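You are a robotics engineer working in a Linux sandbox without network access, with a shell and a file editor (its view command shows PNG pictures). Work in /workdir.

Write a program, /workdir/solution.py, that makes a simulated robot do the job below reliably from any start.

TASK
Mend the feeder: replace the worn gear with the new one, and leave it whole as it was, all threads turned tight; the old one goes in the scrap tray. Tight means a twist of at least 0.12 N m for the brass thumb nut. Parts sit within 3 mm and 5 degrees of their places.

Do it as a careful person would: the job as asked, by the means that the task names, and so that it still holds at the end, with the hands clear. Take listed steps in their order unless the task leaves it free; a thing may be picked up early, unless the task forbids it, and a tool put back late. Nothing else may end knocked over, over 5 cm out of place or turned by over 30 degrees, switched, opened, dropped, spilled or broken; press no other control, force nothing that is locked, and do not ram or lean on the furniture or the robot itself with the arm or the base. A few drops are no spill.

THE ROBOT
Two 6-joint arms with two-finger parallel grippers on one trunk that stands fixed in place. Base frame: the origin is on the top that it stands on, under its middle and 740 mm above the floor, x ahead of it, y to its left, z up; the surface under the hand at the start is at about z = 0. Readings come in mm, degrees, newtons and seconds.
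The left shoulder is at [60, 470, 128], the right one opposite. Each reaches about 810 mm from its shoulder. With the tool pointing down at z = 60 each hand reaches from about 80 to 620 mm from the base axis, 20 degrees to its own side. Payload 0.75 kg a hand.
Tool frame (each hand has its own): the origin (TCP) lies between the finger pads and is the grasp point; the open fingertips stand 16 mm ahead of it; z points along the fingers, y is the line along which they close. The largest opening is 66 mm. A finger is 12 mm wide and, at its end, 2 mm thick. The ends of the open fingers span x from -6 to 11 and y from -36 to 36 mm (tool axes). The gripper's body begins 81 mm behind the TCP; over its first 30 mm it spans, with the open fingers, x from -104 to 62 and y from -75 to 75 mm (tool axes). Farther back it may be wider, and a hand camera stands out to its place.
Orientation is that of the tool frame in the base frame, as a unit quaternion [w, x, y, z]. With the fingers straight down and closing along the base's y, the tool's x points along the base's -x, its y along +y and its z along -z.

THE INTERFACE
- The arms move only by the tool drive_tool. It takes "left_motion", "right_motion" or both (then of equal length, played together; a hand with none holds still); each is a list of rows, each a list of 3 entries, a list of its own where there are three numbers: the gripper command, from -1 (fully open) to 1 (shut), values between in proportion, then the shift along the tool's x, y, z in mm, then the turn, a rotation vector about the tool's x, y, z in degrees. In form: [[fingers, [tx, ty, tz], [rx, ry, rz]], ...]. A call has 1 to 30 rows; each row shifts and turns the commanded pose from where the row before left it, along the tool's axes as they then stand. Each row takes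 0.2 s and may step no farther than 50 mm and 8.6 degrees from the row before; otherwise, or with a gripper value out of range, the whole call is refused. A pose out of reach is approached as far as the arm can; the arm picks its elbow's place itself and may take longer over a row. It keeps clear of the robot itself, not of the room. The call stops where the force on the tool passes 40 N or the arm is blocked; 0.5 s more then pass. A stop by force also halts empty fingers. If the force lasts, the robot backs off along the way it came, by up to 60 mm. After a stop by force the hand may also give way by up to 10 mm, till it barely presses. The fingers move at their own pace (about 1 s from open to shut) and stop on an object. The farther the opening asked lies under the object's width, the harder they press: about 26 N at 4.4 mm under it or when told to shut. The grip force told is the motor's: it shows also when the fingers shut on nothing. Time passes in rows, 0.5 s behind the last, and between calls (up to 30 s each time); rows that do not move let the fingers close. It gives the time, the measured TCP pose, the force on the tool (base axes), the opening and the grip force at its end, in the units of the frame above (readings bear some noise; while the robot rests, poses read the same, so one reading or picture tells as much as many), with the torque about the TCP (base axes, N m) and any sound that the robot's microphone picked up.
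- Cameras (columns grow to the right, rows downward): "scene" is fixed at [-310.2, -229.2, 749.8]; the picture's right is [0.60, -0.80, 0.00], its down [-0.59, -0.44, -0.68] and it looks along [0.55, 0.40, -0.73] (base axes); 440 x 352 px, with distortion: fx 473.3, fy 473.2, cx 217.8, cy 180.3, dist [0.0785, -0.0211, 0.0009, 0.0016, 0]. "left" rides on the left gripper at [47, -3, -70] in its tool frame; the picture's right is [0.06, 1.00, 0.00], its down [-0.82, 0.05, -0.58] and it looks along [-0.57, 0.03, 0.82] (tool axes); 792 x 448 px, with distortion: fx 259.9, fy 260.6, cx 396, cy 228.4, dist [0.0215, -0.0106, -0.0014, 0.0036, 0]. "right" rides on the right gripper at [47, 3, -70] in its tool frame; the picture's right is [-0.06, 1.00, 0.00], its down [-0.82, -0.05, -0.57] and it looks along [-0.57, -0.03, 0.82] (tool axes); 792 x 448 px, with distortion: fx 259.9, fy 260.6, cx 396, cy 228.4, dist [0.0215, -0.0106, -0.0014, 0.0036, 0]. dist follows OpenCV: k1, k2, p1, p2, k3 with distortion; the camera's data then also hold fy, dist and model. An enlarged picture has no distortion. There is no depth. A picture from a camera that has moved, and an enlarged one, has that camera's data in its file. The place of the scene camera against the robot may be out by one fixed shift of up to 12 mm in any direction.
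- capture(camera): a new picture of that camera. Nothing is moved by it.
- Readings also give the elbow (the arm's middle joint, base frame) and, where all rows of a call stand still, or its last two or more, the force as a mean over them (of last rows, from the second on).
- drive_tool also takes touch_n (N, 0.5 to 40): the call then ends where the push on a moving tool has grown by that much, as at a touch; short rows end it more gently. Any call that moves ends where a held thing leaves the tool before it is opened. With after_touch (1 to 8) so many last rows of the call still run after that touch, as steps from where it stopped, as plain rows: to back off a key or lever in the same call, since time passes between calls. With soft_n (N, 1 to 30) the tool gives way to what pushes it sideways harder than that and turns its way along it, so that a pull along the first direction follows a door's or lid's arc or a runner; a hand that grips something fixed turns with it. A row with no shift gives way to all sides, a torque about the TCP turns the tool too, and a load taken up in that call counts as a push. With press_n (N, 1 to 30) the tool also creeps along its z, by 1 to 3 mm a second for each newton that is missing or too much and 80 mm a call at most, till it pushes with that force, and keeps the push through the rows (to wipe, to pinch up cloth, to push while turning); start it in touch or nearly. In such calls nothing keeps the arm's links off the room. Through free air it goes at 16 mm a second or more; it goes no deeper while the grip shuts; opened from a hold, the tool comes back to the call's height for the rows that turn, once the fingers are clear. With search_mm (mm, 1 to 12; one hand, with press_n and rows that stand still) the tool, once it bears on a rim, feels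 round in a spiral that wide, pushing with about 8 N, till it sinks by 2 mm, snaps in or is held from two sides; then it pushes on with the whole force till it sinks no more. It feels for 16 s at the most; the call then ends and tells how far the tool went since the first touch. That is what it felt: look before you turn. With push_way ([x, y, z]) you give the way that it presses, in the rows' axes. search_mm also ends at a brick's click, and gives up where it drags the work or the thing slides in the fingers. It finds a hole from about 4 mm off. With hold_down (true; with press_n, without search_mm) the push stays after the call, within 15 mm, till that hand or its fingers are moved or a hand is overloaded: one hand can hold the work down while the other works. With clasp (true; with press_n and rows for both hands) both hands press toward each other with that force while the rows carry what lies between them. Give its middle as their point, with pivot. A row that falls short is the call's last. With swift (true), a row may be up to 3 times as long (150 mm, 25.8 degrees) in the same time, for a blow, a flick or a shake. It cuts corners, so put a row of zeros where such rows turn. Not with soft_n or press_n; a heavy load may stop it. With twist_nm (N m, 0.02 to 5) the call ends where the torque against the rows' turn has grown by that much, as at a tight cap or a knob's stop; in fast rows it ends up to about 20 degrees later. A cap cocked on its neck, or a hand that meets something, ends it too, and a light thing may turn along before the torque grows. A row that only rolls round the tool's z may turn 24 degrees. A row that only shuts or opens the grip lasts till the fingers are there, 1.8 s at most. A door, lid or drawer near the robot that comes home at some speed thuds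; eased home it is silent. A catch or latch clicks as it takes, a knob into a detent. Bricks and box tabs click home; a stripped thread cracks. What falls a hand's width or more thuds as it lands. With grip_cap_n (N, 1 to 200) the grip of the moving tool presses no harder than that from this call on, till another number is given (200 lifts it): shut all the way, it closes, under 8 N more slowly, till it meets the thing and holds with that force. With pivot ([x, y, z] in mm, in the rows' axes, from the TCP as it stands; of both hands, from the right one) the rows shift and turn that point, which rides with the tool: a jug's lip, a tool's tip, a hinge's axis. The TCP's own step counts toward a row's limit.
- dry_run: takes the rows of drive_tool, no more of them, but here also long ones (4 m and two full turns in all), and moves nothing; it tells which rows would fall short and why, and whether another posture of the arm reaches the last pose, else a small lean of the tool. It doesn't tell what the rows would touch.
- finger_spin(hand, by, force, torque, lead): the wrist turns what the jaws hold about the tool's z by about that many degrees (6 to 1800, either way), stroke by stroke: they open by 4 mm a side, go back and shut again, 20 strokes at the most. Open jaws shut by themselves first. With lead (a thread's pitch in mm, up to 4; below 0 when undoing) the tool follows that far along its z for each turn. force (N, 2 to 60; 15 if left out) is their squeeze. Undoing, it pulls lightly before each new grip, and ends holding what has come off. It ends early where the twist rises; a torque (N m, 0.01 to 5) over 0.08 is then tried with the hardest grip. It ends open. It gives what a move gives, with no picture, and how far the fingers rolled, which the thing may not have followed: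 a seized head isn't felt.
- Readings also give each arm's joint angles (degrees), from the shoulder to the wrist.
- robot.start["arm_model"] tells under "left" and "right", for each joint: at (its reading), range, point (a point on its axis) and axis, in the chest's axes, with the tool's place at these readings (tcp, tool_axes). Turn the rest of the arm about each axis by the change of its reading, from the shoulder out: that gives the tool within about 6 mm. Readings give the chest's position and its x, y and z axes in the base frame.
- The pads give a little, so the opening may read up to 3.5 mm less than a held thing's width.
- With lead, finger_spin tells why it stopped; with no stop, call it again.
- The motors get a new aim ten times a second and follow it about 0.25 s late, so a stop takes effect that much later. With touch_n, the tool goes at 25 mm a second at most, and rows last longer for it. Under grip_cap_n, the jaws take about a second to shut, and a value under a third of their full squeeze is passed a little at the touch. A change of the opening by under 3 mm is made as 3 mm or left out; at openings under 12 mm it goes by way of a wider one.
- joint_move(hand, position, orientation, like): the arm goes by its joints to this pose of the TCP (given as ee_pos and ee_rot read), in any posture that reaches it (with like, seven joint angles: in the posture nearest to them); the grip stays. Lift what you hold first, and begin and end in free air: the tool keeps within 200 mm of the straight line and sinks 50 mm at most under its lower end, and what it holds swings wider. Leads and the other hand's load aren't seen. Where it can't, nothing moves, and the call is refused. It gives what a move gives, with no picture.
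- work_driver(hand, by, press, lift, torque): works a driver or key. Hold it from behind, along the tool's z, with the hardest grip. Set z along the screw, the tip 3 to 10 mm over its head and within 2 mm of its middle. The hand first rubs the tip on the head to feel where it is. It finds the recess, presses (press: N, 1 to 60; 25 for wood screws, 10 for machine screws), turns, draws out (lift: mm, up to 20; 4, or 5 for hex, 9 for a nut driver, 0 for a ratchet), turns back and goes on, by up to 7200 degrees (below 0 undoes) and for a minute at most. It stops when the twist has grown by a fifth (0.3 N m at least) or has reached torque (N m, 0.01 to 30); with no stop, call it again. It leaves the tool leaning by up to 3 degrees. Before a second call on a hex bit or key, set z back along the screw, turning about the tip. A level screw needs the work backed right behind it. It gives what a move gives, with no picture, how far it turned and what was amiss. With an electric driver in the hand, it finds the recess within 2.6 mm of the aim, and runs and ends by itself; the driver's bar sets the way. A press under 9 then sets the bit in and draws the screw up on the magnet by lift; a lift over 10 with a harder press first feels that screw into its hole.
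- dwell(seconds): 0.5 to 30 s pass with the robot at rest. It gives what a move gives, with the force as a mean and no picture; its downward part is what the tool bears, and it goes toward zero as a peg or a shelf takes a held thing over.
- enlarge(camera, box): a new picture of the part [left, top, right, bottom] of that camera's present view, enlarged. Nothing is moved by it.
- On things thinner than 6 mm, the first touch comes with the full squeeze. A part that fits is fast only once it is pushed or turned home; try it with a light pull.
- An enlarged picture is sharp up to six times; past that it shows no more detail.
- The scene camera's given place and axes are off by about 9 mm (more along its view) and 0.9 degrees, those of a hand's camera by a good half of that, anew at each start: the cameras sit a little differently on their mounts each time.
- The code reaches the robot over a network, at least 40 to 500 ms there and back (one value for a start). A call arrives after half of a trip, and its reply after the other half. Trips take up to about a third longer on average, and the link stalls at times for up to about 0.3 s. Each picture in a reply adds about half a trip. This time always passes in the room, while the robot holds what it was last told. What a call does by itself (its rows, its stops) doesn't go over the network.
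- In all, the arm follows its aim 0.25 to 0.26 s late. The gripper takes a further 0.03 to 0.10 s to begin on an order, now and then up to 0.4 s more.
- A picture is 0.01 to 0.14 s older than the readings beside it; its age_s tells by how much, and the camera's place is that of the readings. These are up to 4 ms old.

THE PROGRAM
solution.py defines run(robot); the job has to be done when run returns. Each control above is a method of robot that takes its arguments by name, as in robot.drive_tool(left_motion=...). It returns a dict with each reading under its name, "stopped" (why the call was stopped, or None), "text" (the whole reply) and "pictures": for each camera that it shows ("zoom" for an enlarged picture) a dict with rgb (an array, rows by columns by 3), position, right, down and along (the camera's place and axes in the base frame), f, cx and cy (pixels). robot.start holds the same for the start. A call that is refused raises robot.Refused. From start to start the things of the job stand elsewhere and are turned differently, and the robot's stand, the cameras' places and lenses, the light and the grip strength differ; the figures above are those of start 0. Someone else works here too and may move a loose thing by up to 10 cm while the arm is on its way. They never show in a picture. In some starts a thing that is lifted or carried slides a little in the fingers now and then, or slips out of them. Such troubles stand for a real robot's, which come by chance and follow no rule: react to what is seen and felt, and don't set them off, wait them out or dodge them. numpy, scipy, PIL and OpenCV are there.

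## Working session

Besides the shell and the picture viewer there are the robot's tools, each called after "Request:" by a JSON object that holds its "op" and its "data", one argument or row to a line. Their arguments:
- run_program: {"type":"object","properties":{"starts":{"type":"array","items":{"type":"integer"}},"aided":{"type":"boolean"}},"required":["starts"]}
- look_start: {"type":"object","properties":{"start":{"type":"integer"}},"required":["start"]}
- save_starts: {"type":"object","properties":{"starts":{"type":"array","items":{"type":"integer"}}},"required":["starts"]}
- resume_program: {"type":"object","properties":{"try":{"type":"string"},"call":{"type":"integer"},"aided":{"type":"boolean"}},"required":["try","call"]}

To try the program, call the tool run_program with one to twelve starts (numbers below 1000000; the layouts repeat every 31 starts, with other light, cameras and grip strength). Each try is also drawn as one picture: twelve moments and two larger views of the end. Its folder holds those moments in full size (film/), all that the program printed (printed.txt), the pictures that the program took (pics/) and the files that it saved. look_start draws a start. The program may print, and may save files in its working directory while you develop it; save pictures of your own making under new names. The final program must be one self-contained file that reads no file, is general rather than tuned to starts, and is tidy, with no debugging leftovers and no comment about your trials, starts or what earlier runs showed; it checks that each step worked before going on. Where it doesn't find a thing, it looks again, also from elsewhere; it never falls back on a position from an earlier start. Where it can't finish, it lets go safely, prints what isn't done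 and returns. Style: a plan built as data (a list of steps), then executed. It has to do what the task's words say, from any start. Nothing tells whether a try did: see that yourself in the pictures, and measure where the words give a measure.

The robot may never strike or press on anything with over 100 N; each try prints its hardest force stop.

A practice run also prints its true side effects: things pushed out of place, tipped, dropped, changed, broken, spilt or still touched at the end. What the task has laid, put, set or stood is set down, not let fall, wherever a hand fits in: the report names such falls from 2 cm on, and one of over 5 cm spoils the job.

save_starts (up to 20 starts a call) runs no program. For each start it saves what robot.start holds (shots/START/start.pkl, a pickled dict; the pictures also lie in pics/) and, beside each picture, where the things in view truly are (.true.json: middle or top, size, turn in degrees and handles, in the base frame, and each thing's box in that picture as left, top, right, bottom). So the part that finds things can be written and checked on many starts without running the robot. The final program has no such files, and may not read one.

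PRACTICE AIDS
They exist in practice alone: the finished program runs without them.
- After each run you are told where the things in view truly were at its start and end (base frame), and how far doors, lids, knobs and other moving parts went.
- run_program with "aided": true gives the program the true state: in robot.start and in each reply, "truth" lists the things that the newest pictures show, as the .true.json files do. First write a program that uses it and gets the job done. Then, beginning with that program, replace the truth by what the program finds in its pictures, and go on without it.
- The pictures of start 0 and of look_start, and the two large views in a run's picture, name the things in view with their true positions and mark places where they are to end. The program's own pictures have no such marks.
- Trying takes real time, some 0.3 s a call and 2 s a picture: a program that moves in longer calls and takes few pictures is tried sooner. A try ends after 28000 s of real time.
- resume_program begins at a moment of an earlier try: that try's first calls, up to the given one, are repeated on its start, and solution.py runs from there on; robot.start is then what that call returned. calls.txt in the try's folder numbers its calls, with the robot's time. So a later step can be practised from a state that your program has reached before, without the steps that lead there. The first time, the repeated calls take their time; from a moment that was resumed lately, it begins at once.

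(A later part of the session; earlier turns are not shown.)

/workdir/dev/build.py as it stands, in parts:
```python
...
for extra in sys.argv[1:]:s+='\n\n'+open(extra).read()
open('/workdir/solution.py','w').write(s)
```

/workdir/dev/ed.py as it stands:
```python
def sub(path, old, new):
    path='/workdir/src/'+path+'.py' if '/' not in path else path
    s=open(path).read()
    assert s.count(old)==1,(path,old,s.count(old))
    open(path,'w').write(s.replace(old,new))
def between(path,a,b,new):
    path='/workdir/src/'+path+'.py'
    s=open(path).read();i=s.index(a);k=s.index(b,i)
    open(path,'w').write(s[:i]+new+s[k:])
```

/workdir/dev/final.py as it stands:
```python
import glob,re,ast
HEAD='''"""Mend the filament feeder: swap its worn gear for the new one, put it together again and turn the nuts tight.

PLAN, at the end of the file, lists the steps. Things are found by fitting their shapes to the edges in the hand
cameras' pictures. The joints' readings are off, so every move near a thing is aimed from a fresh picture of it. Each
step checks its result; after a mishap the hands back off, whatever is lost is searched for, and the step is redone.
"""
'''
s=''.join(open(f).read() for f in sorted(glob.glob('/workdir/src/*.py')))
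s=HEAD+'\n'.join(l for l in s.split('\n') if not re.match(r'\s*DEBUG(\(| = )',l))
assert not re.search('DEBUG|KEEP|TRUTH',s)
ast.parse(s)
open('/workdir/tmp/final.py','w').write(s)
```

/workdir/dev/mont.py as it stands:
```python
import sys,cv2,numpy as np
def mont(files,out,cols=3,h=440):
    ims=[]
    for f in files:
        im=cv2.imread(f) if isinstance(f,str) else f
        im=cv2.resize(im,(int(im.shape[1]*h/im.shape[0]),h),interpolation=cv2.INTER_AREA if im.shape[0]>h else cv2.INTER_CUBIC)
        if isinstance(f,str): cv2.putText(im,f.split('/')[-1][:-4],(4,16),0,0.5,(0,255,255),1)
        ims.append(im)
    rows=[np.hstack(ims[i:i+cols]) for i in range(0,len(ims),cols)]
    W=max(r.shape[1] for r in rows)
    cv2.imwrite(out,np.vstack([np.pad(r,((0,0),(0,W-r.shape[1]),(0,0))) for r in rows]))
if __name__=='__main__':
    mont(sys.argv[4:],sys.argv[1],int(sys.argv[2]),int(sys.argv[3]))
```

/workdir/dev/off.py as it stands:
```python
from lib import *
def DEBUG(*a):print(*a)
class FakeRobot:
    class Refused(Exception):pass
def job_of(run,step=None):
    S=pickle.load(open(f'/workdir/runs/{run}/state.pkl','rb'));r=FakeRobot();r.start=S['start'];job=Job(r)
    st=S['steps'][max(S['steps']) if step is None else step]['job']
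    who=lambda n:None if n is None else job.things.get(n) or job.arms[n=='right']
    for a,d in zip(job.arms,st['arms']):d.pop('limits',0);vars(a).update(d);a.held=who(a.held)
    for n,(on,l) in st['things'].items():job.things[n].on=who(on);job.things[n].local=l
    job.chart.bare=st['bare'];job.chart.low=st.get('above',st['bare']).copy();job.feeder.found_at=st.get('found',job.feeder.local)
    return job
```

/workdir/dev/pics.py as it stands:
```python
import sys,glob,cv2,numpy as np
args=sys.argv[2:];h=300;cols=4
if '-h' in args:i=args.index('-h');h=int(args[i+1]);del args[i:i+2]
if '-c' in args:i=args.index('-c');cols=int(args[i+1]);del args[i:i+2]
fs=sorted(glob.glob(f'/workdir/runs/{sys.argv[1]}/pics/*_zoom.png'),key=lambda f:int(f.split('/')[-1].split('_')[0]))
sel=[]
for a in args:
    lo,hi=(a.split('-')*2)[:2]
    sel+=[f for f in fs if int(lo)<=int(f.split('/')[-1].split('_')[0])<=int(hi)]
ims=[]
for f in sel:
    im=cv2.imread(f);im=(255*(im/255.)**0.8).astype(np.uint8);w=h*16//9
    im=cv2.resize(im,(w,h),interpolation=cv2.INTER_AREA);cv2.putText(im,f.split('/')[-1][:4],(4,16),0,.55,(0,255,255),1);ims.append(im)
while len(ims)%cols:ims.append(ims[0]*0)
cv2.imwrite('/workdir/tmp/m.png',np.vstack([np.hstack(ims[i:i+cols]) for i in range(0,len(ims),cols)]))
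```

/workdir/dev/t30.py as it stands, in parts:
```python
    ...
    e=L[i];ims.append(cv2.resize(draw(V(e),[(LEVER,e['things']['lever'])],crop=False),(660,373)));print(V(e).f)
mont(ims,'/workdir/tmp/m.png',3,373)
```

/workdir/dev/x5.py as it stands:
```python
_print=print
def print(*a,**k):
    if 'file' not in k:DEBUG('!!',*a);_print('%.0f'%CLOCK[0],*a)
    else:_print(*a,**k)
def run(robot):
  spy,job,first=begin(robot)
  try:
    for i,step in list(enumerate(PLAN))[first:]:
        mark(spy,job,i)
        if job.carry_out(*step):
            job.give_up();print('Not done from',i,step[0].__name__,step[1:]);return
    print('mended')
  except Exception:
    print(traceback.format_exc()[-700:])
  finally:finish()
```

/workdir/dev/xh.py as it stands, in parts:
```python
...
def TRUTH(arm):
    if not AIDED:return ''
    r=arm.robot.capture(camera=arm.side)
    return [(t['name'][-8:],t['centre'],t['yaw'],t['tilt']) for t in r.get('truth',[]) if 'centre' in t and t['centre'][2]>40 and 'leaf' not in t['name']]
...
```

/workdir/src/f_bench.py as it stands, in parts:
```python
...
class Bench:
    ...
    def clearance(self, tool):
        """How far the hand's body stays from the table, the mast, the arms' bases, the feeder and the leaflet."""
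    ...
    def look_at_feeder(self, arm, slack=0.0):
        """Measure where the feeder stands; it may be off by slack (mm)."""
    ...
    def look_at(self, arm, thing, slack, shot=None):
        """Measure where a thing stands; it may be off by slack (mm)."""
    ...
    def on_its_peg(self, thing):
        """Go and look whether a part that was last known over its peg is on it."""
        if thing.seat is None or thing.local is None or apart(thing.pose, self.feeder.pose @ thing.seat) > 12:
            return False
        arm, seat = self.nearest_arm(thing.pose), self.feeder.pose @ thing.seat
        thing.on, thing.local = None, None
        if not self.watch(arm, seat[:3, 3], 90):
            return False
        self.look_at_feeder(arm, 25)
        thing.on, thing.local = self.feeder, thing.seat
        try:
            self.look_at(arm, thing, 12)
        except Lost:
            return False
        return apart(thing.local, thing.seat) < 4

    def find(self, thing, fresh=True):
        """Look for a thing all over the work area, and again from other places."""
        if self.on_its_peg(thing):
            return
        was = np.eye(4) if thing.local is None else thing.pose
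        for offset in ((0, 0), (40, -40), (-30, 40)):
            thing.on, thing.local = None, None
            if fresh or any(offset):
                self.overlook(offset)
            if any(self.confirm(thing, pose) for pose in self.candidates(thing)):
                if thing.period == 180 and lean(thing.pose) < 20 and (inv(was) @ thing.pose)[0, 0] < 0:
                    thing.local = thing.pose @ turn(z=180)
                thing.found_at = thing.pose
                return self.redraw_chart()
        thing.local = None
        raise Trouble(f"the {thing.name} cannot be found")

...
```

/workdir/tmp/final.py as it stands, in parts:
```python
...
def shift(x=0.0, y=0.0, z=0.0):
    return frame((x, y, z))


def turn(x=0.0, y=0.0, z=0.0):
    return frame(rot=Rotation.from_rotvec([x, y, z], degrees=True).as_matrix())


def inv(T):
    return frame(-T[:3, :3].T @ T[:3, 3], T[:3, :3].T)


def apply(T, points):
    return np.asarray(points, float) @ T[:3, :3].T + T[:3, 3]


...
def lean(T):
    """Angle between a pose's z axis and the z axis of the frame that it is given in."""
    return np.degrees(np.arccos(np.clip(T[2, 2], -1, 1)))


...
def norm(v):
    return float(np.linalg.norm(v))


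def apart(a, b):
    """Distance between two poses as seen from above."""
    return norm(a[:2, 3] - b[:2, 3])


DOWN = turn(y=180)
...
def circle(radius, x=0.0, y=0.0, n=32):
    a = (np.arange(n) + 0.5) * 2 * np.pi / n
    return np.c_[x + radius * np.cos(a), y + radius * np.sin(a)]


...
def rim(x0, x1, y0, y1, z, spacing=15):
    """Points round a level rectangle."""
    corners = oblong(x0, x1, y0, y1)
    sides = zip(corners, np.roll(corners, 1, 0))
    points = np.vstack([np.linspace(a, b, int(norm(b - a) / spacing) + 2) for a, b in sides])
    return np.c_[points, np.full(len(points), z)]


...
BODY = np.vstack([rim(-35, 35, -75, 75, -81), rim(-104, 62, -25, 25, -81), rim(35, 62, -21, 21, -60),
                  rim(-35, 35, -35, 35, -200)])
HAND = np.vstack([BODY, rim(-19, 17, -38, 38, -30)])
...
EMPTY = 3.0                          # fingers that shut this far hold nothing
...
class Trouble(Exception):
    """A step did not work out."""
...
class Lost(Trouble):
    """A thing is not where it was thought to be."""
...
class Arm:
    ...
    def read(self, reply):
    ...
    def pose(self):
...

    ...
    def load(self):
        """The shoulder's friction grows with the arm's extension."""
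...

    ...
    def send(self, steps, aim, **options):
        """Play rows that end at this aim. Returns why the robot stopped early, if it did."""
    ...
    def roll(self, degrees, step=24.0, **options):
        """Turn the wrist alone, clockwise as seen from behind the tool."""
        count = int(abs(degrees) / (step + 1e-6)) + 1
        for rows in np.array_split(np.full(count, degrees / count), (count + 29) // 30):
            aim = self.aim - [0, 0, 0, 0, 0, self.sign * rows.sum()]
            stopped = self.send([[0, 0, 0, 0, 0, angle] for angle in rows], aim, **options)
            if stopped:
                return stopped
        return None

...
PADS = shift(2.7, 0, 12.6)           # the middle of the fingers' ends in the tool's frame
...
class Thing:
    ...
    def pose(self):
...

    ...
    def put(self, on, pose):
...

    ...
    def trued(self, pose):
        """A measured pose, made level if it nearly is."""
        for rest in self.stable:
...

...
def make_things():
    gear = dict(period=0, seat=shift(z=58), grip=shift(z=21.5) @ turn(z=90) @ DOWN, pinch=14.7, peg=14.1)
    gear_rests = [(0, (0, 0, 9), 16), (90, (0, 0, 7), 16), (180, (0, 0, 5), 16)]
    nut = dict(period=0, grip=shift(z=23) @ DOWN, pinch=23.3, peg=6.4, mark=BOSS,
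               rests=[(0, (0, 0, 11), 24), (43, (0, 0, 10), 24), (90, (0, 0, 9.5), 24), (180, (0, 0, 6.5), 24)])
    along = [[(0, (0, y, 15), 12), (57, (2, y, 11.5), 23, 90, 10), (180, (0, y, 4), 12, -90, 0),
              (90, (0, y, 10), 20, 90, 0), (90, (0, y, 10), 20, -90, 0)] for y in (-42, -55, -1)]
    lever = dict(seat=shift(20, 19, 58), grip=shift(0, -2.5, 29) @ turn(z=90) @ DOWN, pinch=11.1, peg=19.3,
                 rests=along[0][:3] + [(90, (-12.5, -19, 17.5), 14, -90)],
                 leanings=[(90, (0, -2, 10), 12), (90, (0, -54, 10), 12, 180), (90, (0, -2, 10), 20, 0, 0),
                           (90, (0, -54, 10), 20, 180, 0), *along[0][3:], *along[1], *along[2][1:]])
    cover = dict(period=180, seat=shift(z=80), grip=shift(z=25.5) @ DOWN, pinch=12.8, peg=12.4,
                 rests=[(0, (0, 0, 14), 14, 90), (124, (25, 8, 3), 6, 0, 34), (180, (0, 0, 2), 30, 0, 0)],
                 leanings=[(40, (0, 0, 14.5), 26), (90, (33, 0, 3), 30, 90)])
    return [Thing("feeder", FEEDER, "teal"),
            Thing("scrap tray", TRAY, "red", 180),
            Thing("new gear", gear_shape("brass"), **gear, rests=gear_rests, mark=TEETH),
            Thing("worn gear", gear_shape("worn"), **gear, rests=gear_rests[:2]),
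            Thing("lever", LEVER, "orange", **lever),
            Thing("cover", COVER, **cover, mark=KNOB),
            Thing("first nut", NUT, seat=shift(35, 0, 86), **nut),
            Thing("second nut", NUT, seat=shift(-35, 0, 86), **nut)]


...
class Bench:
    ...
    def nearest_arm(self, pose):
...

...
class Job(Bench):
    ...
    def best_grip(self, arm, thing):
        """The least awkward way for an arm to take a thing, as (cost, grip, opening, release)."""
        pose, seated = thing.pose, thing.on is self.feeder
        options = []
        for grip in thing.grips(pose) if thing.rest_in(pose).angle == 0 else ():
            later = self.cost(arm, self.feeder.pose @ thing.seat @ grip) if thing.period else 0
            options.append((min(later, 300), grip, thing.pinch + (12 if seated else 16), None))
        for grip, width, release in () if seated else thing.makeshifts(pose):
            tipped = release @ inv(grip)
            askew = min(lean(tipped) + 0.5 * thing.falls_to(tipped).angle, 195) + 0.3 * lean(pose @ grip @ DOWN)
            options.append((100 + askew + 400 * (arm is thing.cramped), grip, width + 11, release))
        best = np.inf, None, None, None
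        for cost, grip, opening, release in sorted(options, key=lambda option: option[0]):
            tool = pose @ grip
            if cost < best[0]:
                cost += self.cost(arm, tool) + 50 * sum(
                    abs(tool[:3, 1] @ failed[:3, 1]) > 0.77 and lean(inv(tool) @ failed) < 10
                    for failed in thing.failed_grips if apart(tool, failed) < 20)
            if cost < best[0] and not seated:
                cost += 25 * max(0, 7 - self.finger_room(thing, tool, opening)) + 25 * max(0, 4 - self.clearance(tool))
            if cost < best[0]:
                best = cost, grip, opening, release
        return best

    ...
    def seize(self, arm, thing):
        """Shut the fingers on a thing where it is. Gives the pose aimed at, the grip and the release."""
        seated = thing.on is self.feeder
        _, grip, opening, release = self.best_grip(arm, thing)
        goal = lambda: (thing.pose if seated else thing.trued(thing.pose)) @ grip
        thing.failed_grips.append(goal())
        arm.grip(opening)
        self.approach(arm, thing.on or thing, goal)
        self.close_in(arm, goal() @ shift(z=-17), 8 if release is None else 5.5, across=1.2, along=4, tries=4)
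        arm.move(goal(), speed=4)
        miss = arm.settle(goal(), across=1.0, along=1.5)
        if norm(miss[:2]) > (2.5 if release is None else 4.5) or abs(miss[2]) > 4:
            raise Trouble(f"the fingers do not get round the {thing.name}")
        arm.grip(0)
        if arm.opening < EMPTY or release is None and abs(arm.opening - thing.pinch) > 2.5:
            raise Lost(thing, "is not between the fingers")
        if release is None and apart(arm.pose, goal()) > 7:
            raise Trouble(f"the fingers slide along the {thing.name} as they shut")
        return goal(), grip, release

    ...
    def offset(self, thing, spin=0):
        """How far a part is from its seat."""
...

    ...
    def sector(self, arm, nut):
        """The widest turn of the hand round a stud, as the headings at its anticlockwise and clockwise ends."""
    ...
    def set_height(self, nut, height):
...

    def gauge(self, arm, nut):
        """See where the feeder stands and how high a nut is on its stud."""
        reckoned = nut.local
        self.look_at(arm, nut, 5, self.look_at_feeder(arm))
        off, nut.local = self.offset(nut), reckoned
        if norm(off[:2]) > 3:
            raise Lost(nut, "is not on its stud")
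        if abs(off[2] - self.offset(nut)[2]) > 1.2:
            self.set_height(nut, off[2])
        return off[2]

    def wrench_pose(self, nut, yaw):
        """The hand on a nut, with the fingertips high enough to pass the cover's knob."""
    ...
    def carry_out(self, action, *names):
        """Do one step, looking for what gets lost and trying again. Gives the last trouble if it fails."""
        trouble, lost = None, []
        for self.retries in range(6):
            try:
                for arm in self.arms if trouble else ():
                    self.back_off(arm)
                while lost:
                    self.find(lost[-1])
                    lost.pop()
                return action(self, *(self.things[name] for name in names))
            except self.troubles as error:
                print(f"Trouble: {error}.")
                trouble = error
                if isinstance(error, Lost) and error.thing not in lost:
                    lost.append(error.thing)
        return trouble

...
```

```bash
cd /workdir/dev; cat > t50.py <<'E'
from off import *
import re,glob
job=job_of('044_start74',2)
D=[d for f in glob.glob('/workdir/runs/068_*/guard.pkl') for d in pickle.load(open(f,'rb'))]
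rows=[]
for d in D:
    t=d['text'];m=re.search(r'fall short: rows? ([\d, -]+)',t)
    sh=re.findall(r'short by ([\d.]+) mm and ([\d.]+)',t)
    body='body' in t
    d['bad']=body;d['short']=max([float(a) for a,b in sh],default=0);d['other']=bool(m) and not body
    d['early']=bool(m) and int(re.findall(r'\d+',m.group(1))[0])<d['n']
print(len(D),sum(d['bad'] for d in D),sum(d['other'] for d in D),sum(d['early'] for d in D))
D=[d for d in D if not d['other'] and not d['early']]
for lo in range(-8,45,4):
    s=[d for d in D if lo<=d['c']<lo+4]
    print(lo,len(s),sum(d['bad'] for d in s),np.round([d['short'] for d in s if d['bad']])[:25])
pickle.dump(D,open('/workdir/tmp/guard.pkl','wb'))
for d in D:
    if d['bad'] and d['c']>14:
        T=d['T'];p=(inv(T)@np.array([0,0,T[2,3]+80,1]))[:3]
        print(d['side'],T[:3,3].round(),round(lean(T@DOWN)),'mast in tool',p.round(),round(d['c']),d['short'])
E
python3 t50.py
```

```text
1040 187 1 3
-8 131 77 [29. 14. 34. 27. 24. 56. 31. 20. 14. 27. 46. 23. 31. 41.  6. 27. 11.  8. 20. 31. 23. 27. 18. 15. 10.]
-4 108 48 [ 5. 13.  5. 15. 16. 20. 38.  9. 22. 21.  9. 16.  9. 16. 22. 22. 34. 10.  9. 40. 12. 17. 27. 15. 27.]
0 88 31 [ 6. 28. 15. 10. 13.  5. 18. 29.  4. 20. 11. 13.  7.  7. 14.  7. 25.  9.  8. 16. 16. 58.  5.  9. 18.]
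4 92 13 [13.  4. 19. 10. 14. 20. 14.  5.  4.  7. 10. 11. 10.]
8 87 8 [12. 19. 14.  6.  6.  5.  4.  6.]
12 90 2 [47.  5.]
16 91 3 [ 8. 11.  7.]
20 76 3 [ 9.  7. 11.]
24 74 0 []
28 75 0 []
32 45 0 []
36 35 0 []
40 35 0 []
44 10 0 []
left [ 3. 91. 16.] 25 mast in tool [-10. 111. -47.] 18 8.0
right [  1. -57.  66.] 37 mast in tool [ 81.  41. -38.] 17 11.0
right [ 63. -55.  35.] 42 mast in tool [-23. 113.  -8.] 23 9.0
left [35. 81. 26.] 41 mast in tool [ 76. -90. -18.] 22 7.0
left [80. 37. 22.] 31 mast in tool [ -14. -115.  -27.] 17 7.0
left [12. 57. 65.] 33 mast in tool [ 71.  57. -38.] 20 11.0
```

```bash
cd /workdir/dev; cat > t51.py <<'E'
from off import *
D=pickle.load(open('/workdir/tmp/guard.pkl','rb'))
im=np.full((800,1600,3),255,np.uint8)
for d in D:
    T=d['T'];tilt=lean(T@DOWN)
    if tilt>4:continue
    p=(inv(T)@np.array([0,0,T[2,3],1]))[:3]
    k=0 if T[2,3]<40 else 1
    c=(0,0,255) if d['bad'] else (0,160,0)
    u,v=int(400+800*k+p[0]*2.5),int(400+p[1]*2.5*(1 if d['side']=='left' else -1))
    cv2.circle(im,(u,v),3,c,-1)
    if d['bad']:cv2.putText(im,'%d'%d['short'],(u+3,v),0,.35,(0,0,0))
for k in(0,1):
    for x,y,z in HAND:cv2.circle(im,(int(400+800*k+x*2.5),int(400+y*2.5)),1,(255,0,0),-1)
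cv2.imwrite('/workdir/tmp/m.png',im)
E
python3 t51.py
```

```text
(no output)
```

View /workdir/tmp/m.png

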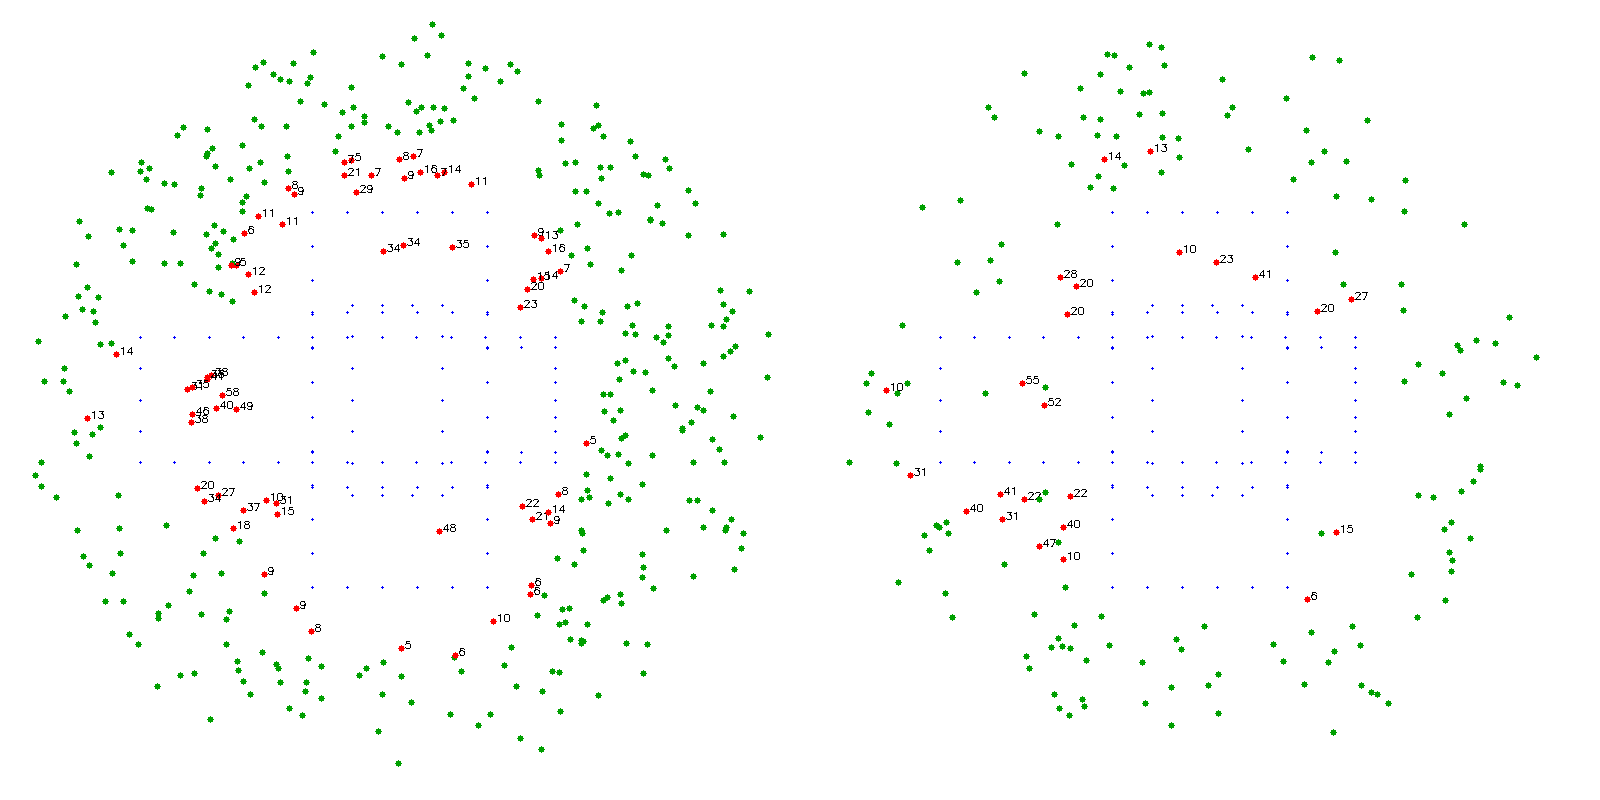

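```bash
cd /workdir/dev; grep -n "def rim" -A8 ../src/*.py; cat > t52.py <<'E'
from off import *
D=pickle.load(open('/workdir/tmp/guard.pkl','rb'))
bad=np.array([d['bad'] for d in D])
def rep(name,H,posts):
    c=[]
    for d in D:
        x,y,z=apply(d['T'],H).T
        c.append(min(np.maximum(np.hypot(x,y)-r,z-t).min() for r,t in posts))
    c=np.array(c)
    print(name,' '.join('%d:%d/%d'%(lo,bad[(c>=lo)&(c<lo+4)].sum(),((c>=lo)&(c<lo+4)).sum()) for lo in range(-24,36,4)))
    return c
P=[(22,1000),(52,70)]
rep('old',HAND,P)
H=np.vstack([HAND,rim(-80,38,-2,2,-81),rim(-12,12,-52,52,-81)])
rep('fill',H,P)
H2=np.vstack([H,rim(-25,25,-60,60,-60)])
rep('fill+fingers',H2,P)
for P2 in ([(22,200),(52,70)],[(22,1000),(52,85)],[(22,1000),(60,70)],[(22,1000),(52,70),(35,110)],[(22,1000),(52,70),(30,150)]):
    print(P2);rep('  ',H,P2);rep('  ',H2,P2)
E
python3 t52.py
```

```text
../src/b_shape.py:122:def rim(x0, x1, y0, y1, z, spacing=15):
../src/b_shape.py-123-    """Points round a level rectangle."""
../src/b_shape.py-124-    corners = oblong(x0, x1, y0, y1)
../src/b_shape.py-125-    sides = zip(corners, np.roll(corners, 1, 0))
../src/b_shape.py-126-    points = np.vstack([np.linspace(a, b, int(norm(b - a) / spacing) + 2) for a, b in sides])
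../src/b_shape.py-127-    return np.c_[points, np.full(len(points), z)]
../src/b_shape.py-128-
../src/b_shape.py-129-
../src/b_shape.py-130-def lying(shape, orientation):
old -24:0/0 -20:0/0 -16:3/3 -12:37/47 -8:56/94 -4:42/97 0:27/97 4:8/76 8:6/86 12:2/82 16:2/88 20:2/87 24:0/74 28:0/66 32:0/49
fill -24:1/1 -20:8/10 -16:14/14 -12:36/46 -8:45/83 -4:37/90 0:24/94 4:8/76 8:6/86 12:2/82 16:2/88 20:2/87 24:0/74 28:0/66 32:0/49
fill+fingers -24:1/1 -20:13/15 -16:12/12 -12:37/47 -8:43/81 -4:38/93 0:23/94 4:6/89 8:6/96 12:2/91 16:2/94 20:2/88 24:0/69 28:0/57 32:0/41
[(22, 200), (52, 70)]
   -24:1/1 -20:6/6 -16:14/15 -12:36/44 -8:45/78 -4:36/83 0:24/88 4:8/76 8:7/83 12:2/85 16:3/84 20:2/91 24:1/77 28:0/74 32:0/55
   -24:1/1 -20:11/11 -16:13/14 -12:37/45 -8:42/75 -4:37/86 0:23/89 4:6/90 8:7/94 12:2/95 16:4/90 20:2/90 24:0/74 28:0/62 32:0/47
[(22, 1000), (52, 85)]
   -24:5/5 -20:19/24 -16:24/33 -12:32/56 -8:38/84 -4:30/86 0:19/99 4:7/79 8:7/111 12:1/99 16:2/91 20:1/82 24:0/53 28:0/47 32:0/32
   -24:5/5 -20:23/28 -16:28/37 -12:37/62 -8:41/97 -4:22/95 0:14/110 4:5/100 8:6/104 12:1/92 16:2/73 20:1/61 24:0/50 28:0/45 32:0/27
[(22, 1000), (60, 70)]
   -24:1/1 -20:13/16 -16:23/25 -12:52/67 -8:49/93 -4:22/88 0:14/91 4:4/78 8:3/86 12:3/86 16:1/86 20:0/72 24:0/76 28:0/67 32:0/36
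   -24:1/1 -20:19/22 -16:22/24 -12:50/66 -8:48/94 -4:21/89 0:14/89 4:3/95 8:3/98 12:3/103 16:1/91 20:0/77 24:0/61 28:0/53 32:0/28
[(22, 1000), (52, 70), (35, 110)]
   -24:4/4 -20:15/20 -16:28/44 -12:43/76 -8:38/98 -4:29/100 0:12/94 4:4/82 8:8/101 12:1/63 16:2/81 20:1/61 24:0/65 28:0/58 32:0/28
   -24:4/4 -20:19/24 -16:26/42 -12:42/75 -8:38/98 -4:30/101 0:10/94 4:4/84 8:8/98 12:1/69 16:2/78 20:1/63 24:0/64 28:0/53 32:0/30
[(22, 1000), (52, 70), (30, 150)]
   -24:9/9 -20:22/27 -16:37/51 -12:33/66 -8:29/86 -4:26/95 0:9/80 4:4/80 8:6/88 12:2/78 16:2/81 20:1/64 24:0/71 28:0/47 32:0/43
   -24:8/8 -20:19/24 -16:36/50 -12:35/69 -8:27/84 -4:26/94 0:9/82 4:4/88 8:6/88 12:2/85 16:2/78 20:1/72 24:0/65 28:0/44 32:0/38
```

```bash
cd /workdir; python3 dev/pics.py 065_start121 479-513 -c 4 -h 220; python3 - <<'E'
import json,numpy as np
for n in (479,482,484,485,499,506,513):
    j=json.load(open(f'/workdir/runs/065_start121/pics/{n:03d}_zoom.json'));print(n,j)
E
sed -n 418,445p runs/065_start121/calls.txt | tr '\n' ';'; ls runs/065_start121/film
```

```text
479 {'position': [-7.3, 57.5, 207.7], 'right': [-0.9651, -0.2601, -0.0302], 'down': [-0.2246, 0.763, 0.6062], 'along': [-0.1346, 0.5918, -0.7948], 'f': 612.0, 'cx': 374.3, 'cy': 476.5, 'age_s': 0.013}
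482 {'position': [21.5, 236.5, 213.5], 'right': [0.9671, -0.2547, 0.0037], 'down': [-0.2178, -0.8193, 0.5303], 'along': [-0.132, -0.5136, -0.8478], 'f': 798.8, 'cx': 401.1, 'cy': 206.0, 'age_s': 0.027}
484 {'position': [-6.6, 63.8, 180.4], 'right': [-0.965, -0.2604, -0.0288], 'down': [-0.2243, 0.7644, 0.6046], 'along': [-0.1353, 0.5899, -0.7961], 'f': 1156.0, 'cx': 342.5, 'cy': 737.5, 'age_s': 0.012}
485 {'position': [-6.5, 63.8, 179.6], 'right': [-0.9651, -0.26, -0.0287], 'down': [-0.2239, 0.7643, 0.6047], 'along': [-0.1353, 0.5901, -0.7959], 'f': 642.0, 'cx': 373.0, 'cy': 500.9, 'age_s': 0.013}
499 {'position': [53.0, 95.0, 160.4], 'right': [0.0186, -0.9994, -0.0303], 'down': [-0.8215, -0.0326, 0.5693], 'along': [-0.57, 0.0143, -0.8215], 'f': 574.6, 'cx': 391.2, 'cy': 325.5, 'age_s': 0.03}
506 {'position': [51.0, 93.3, 144.4], 'right': [0.007, -0.9995, -0.0314], 'down': [-0.6321, -0.0288, 0.7744], 'along': [-0.7748, 0.0144, -0.632], 'f': 501.4, 'cx': 402.2, 'cy': 435.7, 'age_s': 0.044}
513 {'position': [70.3, 90.3, 111.3], 'right': [0.0008, -0.9978, -0.0667], 'down': [-0.375, -0.0621, 0.9249], 'along': [-0.927, 0.0243, -0.3742], 'f': 506.0, 'cx': 388.8, 'cy': 439.6, 'age_s': 0.015}
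418 584.4 s enlarge;419 586.8 s drive_tool;420 586.9 s enlarge;421 589.5 s drive_tool;422 589.6 s enlarge;423 592.9 s drive_tool;424 595.7 s drive_tool;425 597.3 s drive_tool;426 597.4 s enlarge;427 599.9 s drive_tool;428 599.9 s enlarge;429 602.6 s drive_tool;430 602.6 s enlarge;431 606.5 s drive_tool;432 610.9 s drive_tool;433 611.0 s enlarge;434 621.4 s drive_tool;435 621.5 s enlarge;436 627.3 s drive_tool;437 627.3 s enlarge;438 638.2 s drive_tool;439 638.2 s enlarge;440 638.5 s enlarge;441 642.9 s drive_tool;442 647.5 s drive_tool;443 648.2 s drive_tool;444 650.6 s drive_tool;445 651.4 s drive_tool;00_0s.png
01_24s.png
02_48s.png
03_106s.png
04_137s.png
05_174s.png
06_219s.png
07_273s.png
08_338s.png
09_479s.png
10_593s.png
11_704s.png
```

View /workdir/runs/065_start121/film.png

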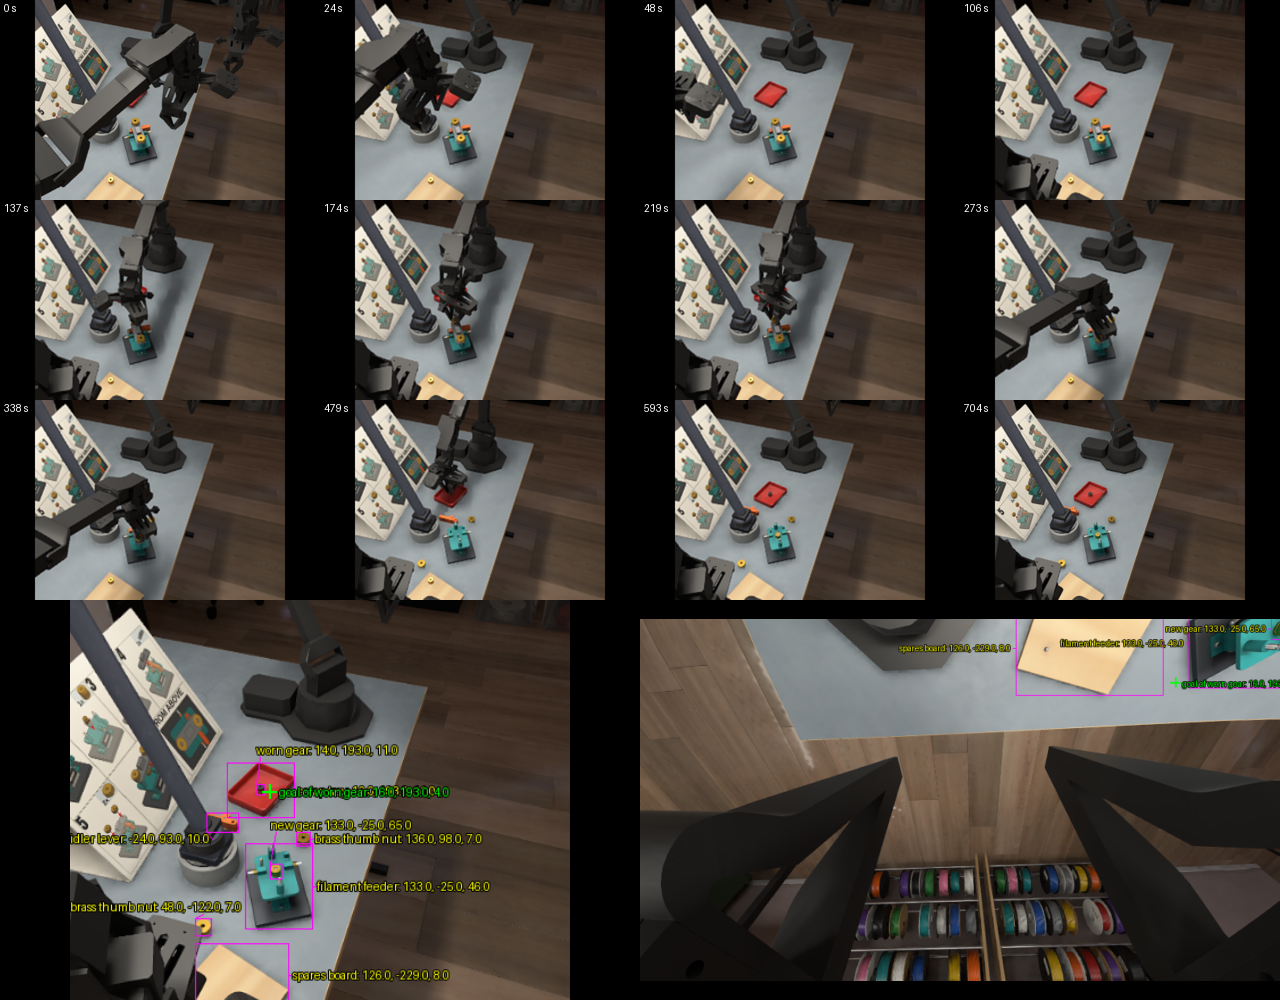

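```bash
cd /workdir; cp -r src tmp/src_ctx14a; PYTHONPATH=dev python3 - <<'E'
from ed import *
sub('b_things','''                  rim(-35, 35, -35, 35, -200)])''','''                  rim(-80, 38, -2, 2, -81), rim(-12, 12, -52, 52, -81), rim(-35, 35, -35, 35, -200)])''')
sub('d_arm','''            stopped = self.send([[0, 0, 0, 0, 0, angle] for angle in rows], aim, **options)
''','''            stopped = self.send([[0, 0, 0, 0, 0, angle] for angle in rows], aim, **options)
            if self.opening < EMPTY:
                raise Trouble(f"the {self.side} hand has slid off what it was turning")
''')
sub('g_job','''        """The least awkward way for an arm to take a thing, as (cost, grip, opening, release)."""''',
'''        """The least awkward way for an arm to take a thing, as (cost, grip, opening, release, heel).

        Beside the mast the hand may heel over sideways; the thing comes square to the pads as they shut."""''')
sub('g_job','''        best = np.inf, None, None, None
        for cost, grip, opening, release in sorted(options, key=lambda option: option[0]):
            tool = pose @ grip
''','''        heels = (0, 12, -12) if not seated and norm(pose[:2, 3]) < 180 else (0,)
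        options = [(cost + 4 * abs(angle), *way, PADS @ turn(x=angle) @ inv(PADS))
                   for cost, *way in options for angle in heels]
        best = np.inf, None, None, None, None
        for cost, grip, opening, release, heel in sorted(options, key=lambda option: option[0]):
            tool = pose @ grip @ heel
''')
sub('g_job','''                best = cost, grip, opening, release
''','''                best = cost, grip, opening, release, heel
''')
sub('g_job','''        _, grip, opening, release = self.best_grip(arm, thing)
        goal = lambda: (thing.pose if seated else thing.trued(thing.pose)) @ grip
''','''        _, grip, opening, release, heel = self.best_grip(arm, thing)
        goal = lambda: (thing.pose if seated else thing.trued(thing.pose)) @ grip @ heel
''')
sub('g_job','''        reckoned = nut.local
        self.look_at(arm, nut, 5, self.look_at_feeder(arm))
        off, nut.local = self.offset(nut), reckoned
        DEBUG("  nut at", off, "reckoned", self.offset(nut)[2], TRUTH(arm))
        if norm(off[:2]) > 3:
            raise Lost(nut, "is not on its stud")
        if abs(off[2] - self.offset(nut)[2]) > 1.2:
            self.set_height(nut, off[2])
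        return off[2]
''','''        reckoned = self.offset(nut)[2]
        self.look_at(arm, nut, 5, self.look_at_feeder(arm))
        off = self.offset(nut)
        DEBUG("  nut at", off, "reckoned", reckoned, TRUTH(arm))
        self.set_height(nut, off[2] if abs(off[2] - reckoned) > 1.2 else reckoned)
        if norm(off[:2]) > 3:
            raise Lost(nut, "is not on its stud")
        return off[2]
''')
sub('f_bench','''        return apart(thing.local, thing.seat) < 4

''','''        return self.over_its_seat(thing)

    def over_its_seat(self, thing):
        off = inv(self.feeder.pose @ thing.seat) @ thing.pose
        return norm(off[:2, 3]) < 4 and -4 < off[2, 3] < thing.peg + 3 and lean(off) < 20

''')
sub('f_bench','''                thing.found_at = thing.pose
''','''                if thing.seat is not None and self.over_its_seat(thing):
                    thing.put(self.feeder, thing.pose)
                thing.found_at = thing.pose
''')
E
cd dev; cat > t53.py <<'E'
from off import *
import time
job=job_of('044_start74',10)
print(job.feeder.pose[:3,3],{n:(t.on and getattr(t.on,'name','arm'),t.pose[:3,3].round()) for n,t in job.things.items()})
for name in('lever','cover','first nut'):
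  t=job.things[name];keep=(t.on,t.local)
  for (x,y) in((-24,93),(30,-85),(0,110),(50,70)):
    out=[]
    for h in range(0,360,30):
        t.put(None,shift(x,y,0)@turn(z=h)@shift(-t.middle[0],-t.middle[1]))
        if np.hypot(*apply(t.pose,t.shape.points)[:,:2].T).min()<54:continue
        t0=time.time();arm=job.arms[y<0];c,g,o,r,heel=job.best_grip(arm,t)
        if g is None:out.append('%d:none'%h);continue
        T=t.pose@g@heel
        out.append('%d:c%.0f/cl%.0f/h%.0f/%s/%.1fs'%(h,c,job.clearance(T),lean(heel),'P' if r is None else 'M',time.time()-t0))
    print(name,x,y,' '.join(out))
  t.on,t.local=keep
E
cat lib.py | head -20; python3 t53.py
```

```text
import glob,pickle,sys,json,time
sys.path.insert(0,'/workdir/dev')
for f in sorted(glob.glob('/workdir/src/[a-z]_*.py')): exec(compile(open(f).read(),f,'exec'))
from mont import mont
np.set_printoptions(precision=2,suppress=True,linewidth=200)
def draw(v,things,scale=2,gamma=0.7,hide=(),crop=True):
    im=(255*(v.rgb/255.)**gamma).astype(np.uint8)[:,:,::-1]
    im=cv2.resize(im,None,fx=scale,fy=scale,interpolation=cv2.INTER_CUBIC);allp=[]
    for i,(s,T) in enumerate(things):
        p,n,st,w,k=v.outline(s,T,[t for j,t in enumerate(things) if j!=i]+list(hide))
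        if len(p)==0:continue
        px=v.project(apply(T,p));o,c=v.find_edges(px,n,st,2.5);allp.append(px)
        for q,oo,cc in zip(px,o,c):
            col=(0,255,0) if cc>.3 and abs(oo)<1.5 else (255,0,255)
            cv2.circle(im,tuple(np.round(((q+.5)*scale-.5)*4).astype(int)),4,col,-1,cv2.LINE_AA,2)
    if crop and allp:
        a=np.vstack(allp);lo=np.maximum(0,(a.min(0)-25)*scale).astype(int);hi=((a.max(0)+25)*scale).astype(int)
        im=im[lo[1]:hi[1],lo[0]:hi[0]]
    return im
def ortho(v,T,z,ext=(-60,60,-50,50),s=8):
[213.61  33.52   0.  ] {'feeder': (None, array([214.,  34.,   0.])), 'scrap tray': (None, array([ 154., -107.,   -1.])), 'new gear': ('feeder', array([214.,  34.,  58.])), 'worn gear': (None, array([ 154., -110.,    6.])), 'lever': (None, array([ 60., 181.,  -1.])), 'cover': (None, array([224., 375.,  -1.])), 'first nut': (None, array([215., 168.,   0.])), 'second nut': (None, array([119., 136.,   0.]))}
lever -24 93 0:c84/cl6/h0/P/0.1s 30:c101/cl6/h12/P/0.1s 60:c205/cl6/h12/M/0.4s 90:c150/cl9/h0/M/0.3s 120:c109/cl22/h0/M/0.2s 150:c114/cl24/h0/M/0.2s 180:c170/cl16/h12/M/0.4s 210:c234/cl3/h12/M/0.4s 240:c162/cl4/h0/M/0.3s 270:c105/cl8/h12/P/0.1s 300:c81/cl17/h12/P/0.1s 330:c45/cl9/h0/P/0.0s
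lever 30 -85 0:c127/cl15/h0/M/0.1s 30:c112/cl31/h0/M/0.2s 60:c110/cl27/h0/M/0.1s 90:c112/cl27/h0/M/0.2s 120:c99/cl9/h12/P/0.0s 150:c23/cl19/h0/P/0.0s 180:c99/cl13/h12/P/0.0s 210:c27/cl19/h0/P/0.0s 240:c22/cl19/h0/P/0.0s 270:c60/cl6/h0/P/0.0s 300:c83/cl14/h12/P/0.1s 330:c104/cl21/h0/M/0.1s
lever 0 110 0:c38/cl24/h0/P/0.0s 30:c42/cl10/h0/P/0.0s 60:c42/cl11/h0/P/0.0s 90:c54/cl7/h0/P/0.0s 120:c81/cl3/h0/P/0.0s 150:c106/cl26/h0/M/0.1s 180:c107/cl3/h0/P/0.1s 210:c63/cl5/h0/P/0.0s 240:c89/cl12/h12/P/0.1s 270:c50/cl8/h0/P/0.0s 300:c15/cl19/h0/P/0.0s 330:c33/cl19/h0/P/0.0s
lever 50 70 0:c46/cl8/h0/P/0.0s 30:c59/cl8/h0/P/0.0s 60:c90/cl10/h12/P/0.0s 90:c118/cl18/h0/M/0.1s 120:c110/cl31/h0/M/0.1s 180:c152/cl6/h0/M/0.1s 210:c123/cl18/h0/M/0.2s 240:c119/cl4/h12/P/0.1s 270:c35/cl15/h0/P/0.0s
cover -24 93 0:c104/cl5/h12/P/0.0s 30:c139/cl13/h0/M/0.2s 60:c115/cl22/h0/M/0.1s 150:c189/cl3/h0/M/0.2s 180:c185/cl13/h12/M/0.3s 210:c139/cl13/h0/M/0.2s 240:c115/cl22/h0/M/0.1s 330:c90/cl3/h0/P/0.0s
cover 30 -85 0:c104/cl5/h12/P/0.1s 30:c97/cl8/h12/P/0.0s 60:c111/cl8/h12/P/0.1s 180:c100/cl7/h12/P/0.1s 210:c93/cl9/h12/P/0.1s 240:c116/cl8/h12/P/0.1s
cover 0 110 0:c32/cl13/h0/P/0.0s 30:c48/cl8/h0/P/0.0s 60:c37/cl16/h0/P/0.0s 90:c49/cl16/h0/P/0.0s 120:c30/cl15/h0/P/0.0s 150:c107/cl5/h12/P/0.1s 180:c124/cl18/h0/M/0.1s 210:c110/cl26/h0/M/0.1s 240:c43/cl8/h0/P/0.0s 270:c137/cl19/h0/M/0.1s 300:c44/cl8/h0/P/0.0s 330:c51/cl23/h12/P/0.0s
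cover 50 70 0:c147/cl12/h0/M/0.1s 120:c153/cl9/h0/M/0.1s 150:c105/cl5/h12/P/0.0s 180:c147/cl12/h0/M/0.2s 300:c153/cl9/h0/M/0.1s 330:c100/cl6/h12/P/0.0s
first nut -24 93 0:c86/cl10/h12/P/0.2s 30:c86/cl10/h12/P/0.2s 60:c86/cl10/h12/P/0.2s 90:c86/cl10/h12/P/0.2s 120:c86/cl10/h12/P/0.2s 150:c86/cl10/h12/P/0.2s 180:c86/cl10/h12/P/0.2s 210:c86/cl10/h12/P/0.2s 240:c86/cl10/h12/P/0.3s 270:c86/cl10/h12/P/0.3s 300:c86/cl10/h12/P/0.3s 330:c86/cl10/h12/P/0.2s
first nut 30 -85 0:c63/cl5/h0/P/0.2s 30:c63/cl5/h0/P/0.2s 60:c63/cl5/h0/P/0.2s 90:c63/cl5/h0/P/0.2s 120:c63/cl5/h0/P/0.2s 150:c63/cl5/h0/P/0.2s 180:c63/cl5/h0/P/0.2s 210:c63/cl5/h0/P/0.2s 240:c63/cl5/h0/P/0.2s 270:c63/cl5/h0/P/0.2s 300:c63/cl5/h0/P/0.2s 330:c63/cl5/h0/P/0.2s
first nut 0 110 0:c30/cl14/h0/P/0.1s 30:c30/cl14/h0/P/0.1s 60:c30/cl14/h0/P/0.1s 90:c30/cl14/h0/P/0.1s 120:c30/cl14/h0/P/0.1s 150:c30/cl14/h0/P/0.1s 180:c30/cl14/h0/P/0.1s 210:c30/cl14/h0/P/0.1s 240:c30/cl14/h0/P/0.1s 270:c30/cl14/h0/P/0.1s 300:c30/cl14/h0/P/0.1s 330:c30/cl14/h0/P/0.1s
first nut 50 70 0:c91/cl10/h12/P/0.3s 30:c91/cl10/h12/P/0.2s 60:c91/cl10/h12/P/0.2s 90:c91/cl10/h12/P/0.2s 120:c91/cl10/h12/P/0.3s 150:c91/cl10/h12/P/0.3s 180:c91/cl10/h12/P/0.3s 210:c91/cl10/h12/P/0.3s 240:c91/cl10/h12/P/0.3s 270:c91/cl10/h12/P/0.3s 300:c91/cl10/h12/P/0.4s 330:c91/cl10/h12/P/0.3s
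```

```bash
cd /workdir; PYTHONPATH=dev python3 - <<'E'
from ed import *
sub('g_job','for self.retries in range(6):','for self.retries in range(8):')
E
python3 dev/final.py; python3 dev/lint.py tmp/final.py; diff tmp/final_065.py tmp/final.py; cd dev; cat > t54.py <<'E'
from off import *
import glob
# sectors and routes with the filled-in hand against the old one
NEW=HAND.copy();OLD=np.vstack([rim(-35, 35, -75, 75, -81), rim(-104, 62, -25, 25, -81), rim(35, 62, -21, 21, -60),rim(-35, 35, -35, 35, -200),rim(-19, 17, -38, 38, -30)])
import lib
job=job_of('044_start74',2)
diff=0;n=0
for f in sorted(glob.glob('/workdir/runs/0[34]*/state.pkl')):
    try:j=job_of(f.split('/')[-2],2)
    except Exception as e:continue
    if not j.found:continue
    for nut in('first nut','second nut'):
        t=j.things[nut];a=j.nearest_arm(t.pose)
        lib.HAND=NEW;s1=j.sector(a,t);lib.HAND=OLD;s0=j.sector(a,t);n+=1
        if not np.allclose(s0,s1):diff+=1;print(f,t.pose[:2,3],s0,s1)
print(n,diff)
E
python3 t54.py
```

```text
undefined names []
unused defs []
unused names ['_']
attrs set, never read []
attrs unknown ['Refused', 'drive_tool', 'enlarge']
long []
278c278
<                   rim(-35, 35, -35, 35, -200)])
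---
>                   rim(-80, 38, -2, 2, -81), rim(-12, 12, -52, 52, -81), rim(-35, 35, -35, 35, -200)])
774a775,776
>             if self.opening < EMPTY:
>                 raise Trouble(f"the {self.side} hand has slid off what it was turning")
1544c1546,1550
<         return apart(thing.local, thing.seat) < 4
---
>         return self.over_its_seat(thing)
> 
>     def over_its_seat(self, thing):
>         off = inv(self.feeder.pose @ thing.seat) @ thing.pose
>         return norm(off[:2, 3]) < 4 and -4 < off[2, 3] < thing.peg + 3 and lean(off) < 20
1557a1564,1565
>                 if thing.seat is not None and self.over_its_seat(thing):
>                     thing.put(self.feeder, thing.pose)
1664c1672,1674
<         """The least awkward way for an arm to take a thing, as (cost, grip, opening, release)."""
---
>         """The least awkward way for an arm to take a thing, as (cost, grip, opening, release, heel).
> 
>         Beside the mast the hand may heel over sideways; the thing comes square to the pads as they shut."""
1674,1676c1684,1689
<         best = np.inf, None, None, None
<         for cost, grip, opening, release in sorted(options, key=lambda option: option[0]):
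<             tool = pose @ grip
---
>         heels = (0, 12, -12) if not seated and norm(pose[:2, 3]) < 180 else (0,)
>         options = [(cost + 4 * abs(angle), *way, PADS @ turn(x=angle) @ inv(PADS))
>                    for cost, *way in options for angle in heels]
>         best = np.inf, None, None, None, None
>         for cost, grip, opening, release, heel in sorted(options, key=lambda option: option[0]):
>             tool = pose @ grip @ heel
1684c1697
<                 best = cost, grip, opening, release
---
>                 best = cost, grip, opening, release, heel
1697,1698c1710,1711
<         _, grip, opening, release = self.best_grip(arm, thing)
<         goal = lambda: (thing.pose if seated else thing.trued(thing.pose)) @ grip
---
>         _, grip, opening, release, heel = self.best_grip(arm, thing)
>         goal = lambda: (thing.pose if seated else thing.trued(thing.pose)) @ grip @ heel
1907c1920
<         reckoned = nut.local
---
>         reckoned = self.offset(nut)[2]
1909c1922,1923
<         off, nut.local = self.offset(nut), reckoned
---
>         off = self.offset(nut)
>         self.set_height(nut, off[2] if abs(off[2] - reckoned) > 1.2 else reckoned)
1912,1913d1925
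<         if abs(off[2] - self.offset(nut)[2]) > 1.2:
<             self.set_height(nut, off[2])
2078c2090
<         for self.retries in range(6):
---
>         for self.retries in range(8):
128 0
```

```bash
cd /workdir; cp tmp/final.py tmp/final_ctx14a.py; cat dev/build.py; cat > dev/x14.py <<'E'
import json
_run=run
def run(robot):
    global HEELS
    p=np.array(robot.start['pictures']['left']['position'])
    plain=any(np.abs(np.array(json.load(open(f'/workdir/runs/065_start{n}/pics/000_left.json'))['position'])-p).max()<0.3 for n in(121,124))
    HEELS=None if plain else (12,-12)
    print('forced heel',HEELS)
    _run(robot)
E
python3 dev/build.py dev/xh.py dev/x5.py dev/x14.py; python3 - <<'E'
s=open('/workdir/solution.py').read()
old="        options = [(cost + 4 * abs(angle)"
assert s.count(old)==1
s=s.replace(old,"        heels = HEELS if HEELS and not seated else heels\n"+old)
open('/workdir/solution.py','w').write(s)
E
python3 -c "import ast;ast.parse(open('/workdir/solution.py').read())"
```

```text
import glob,sys
parts=sorted(glob.glob('/workdir/src/*.py'))
s=''.join(open(f).read() for f in parts)
for extra in sys.argv[1:]:s+='\n\n'+open(extra).read()
open('/workdir/solution.py','w').write(s)
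```

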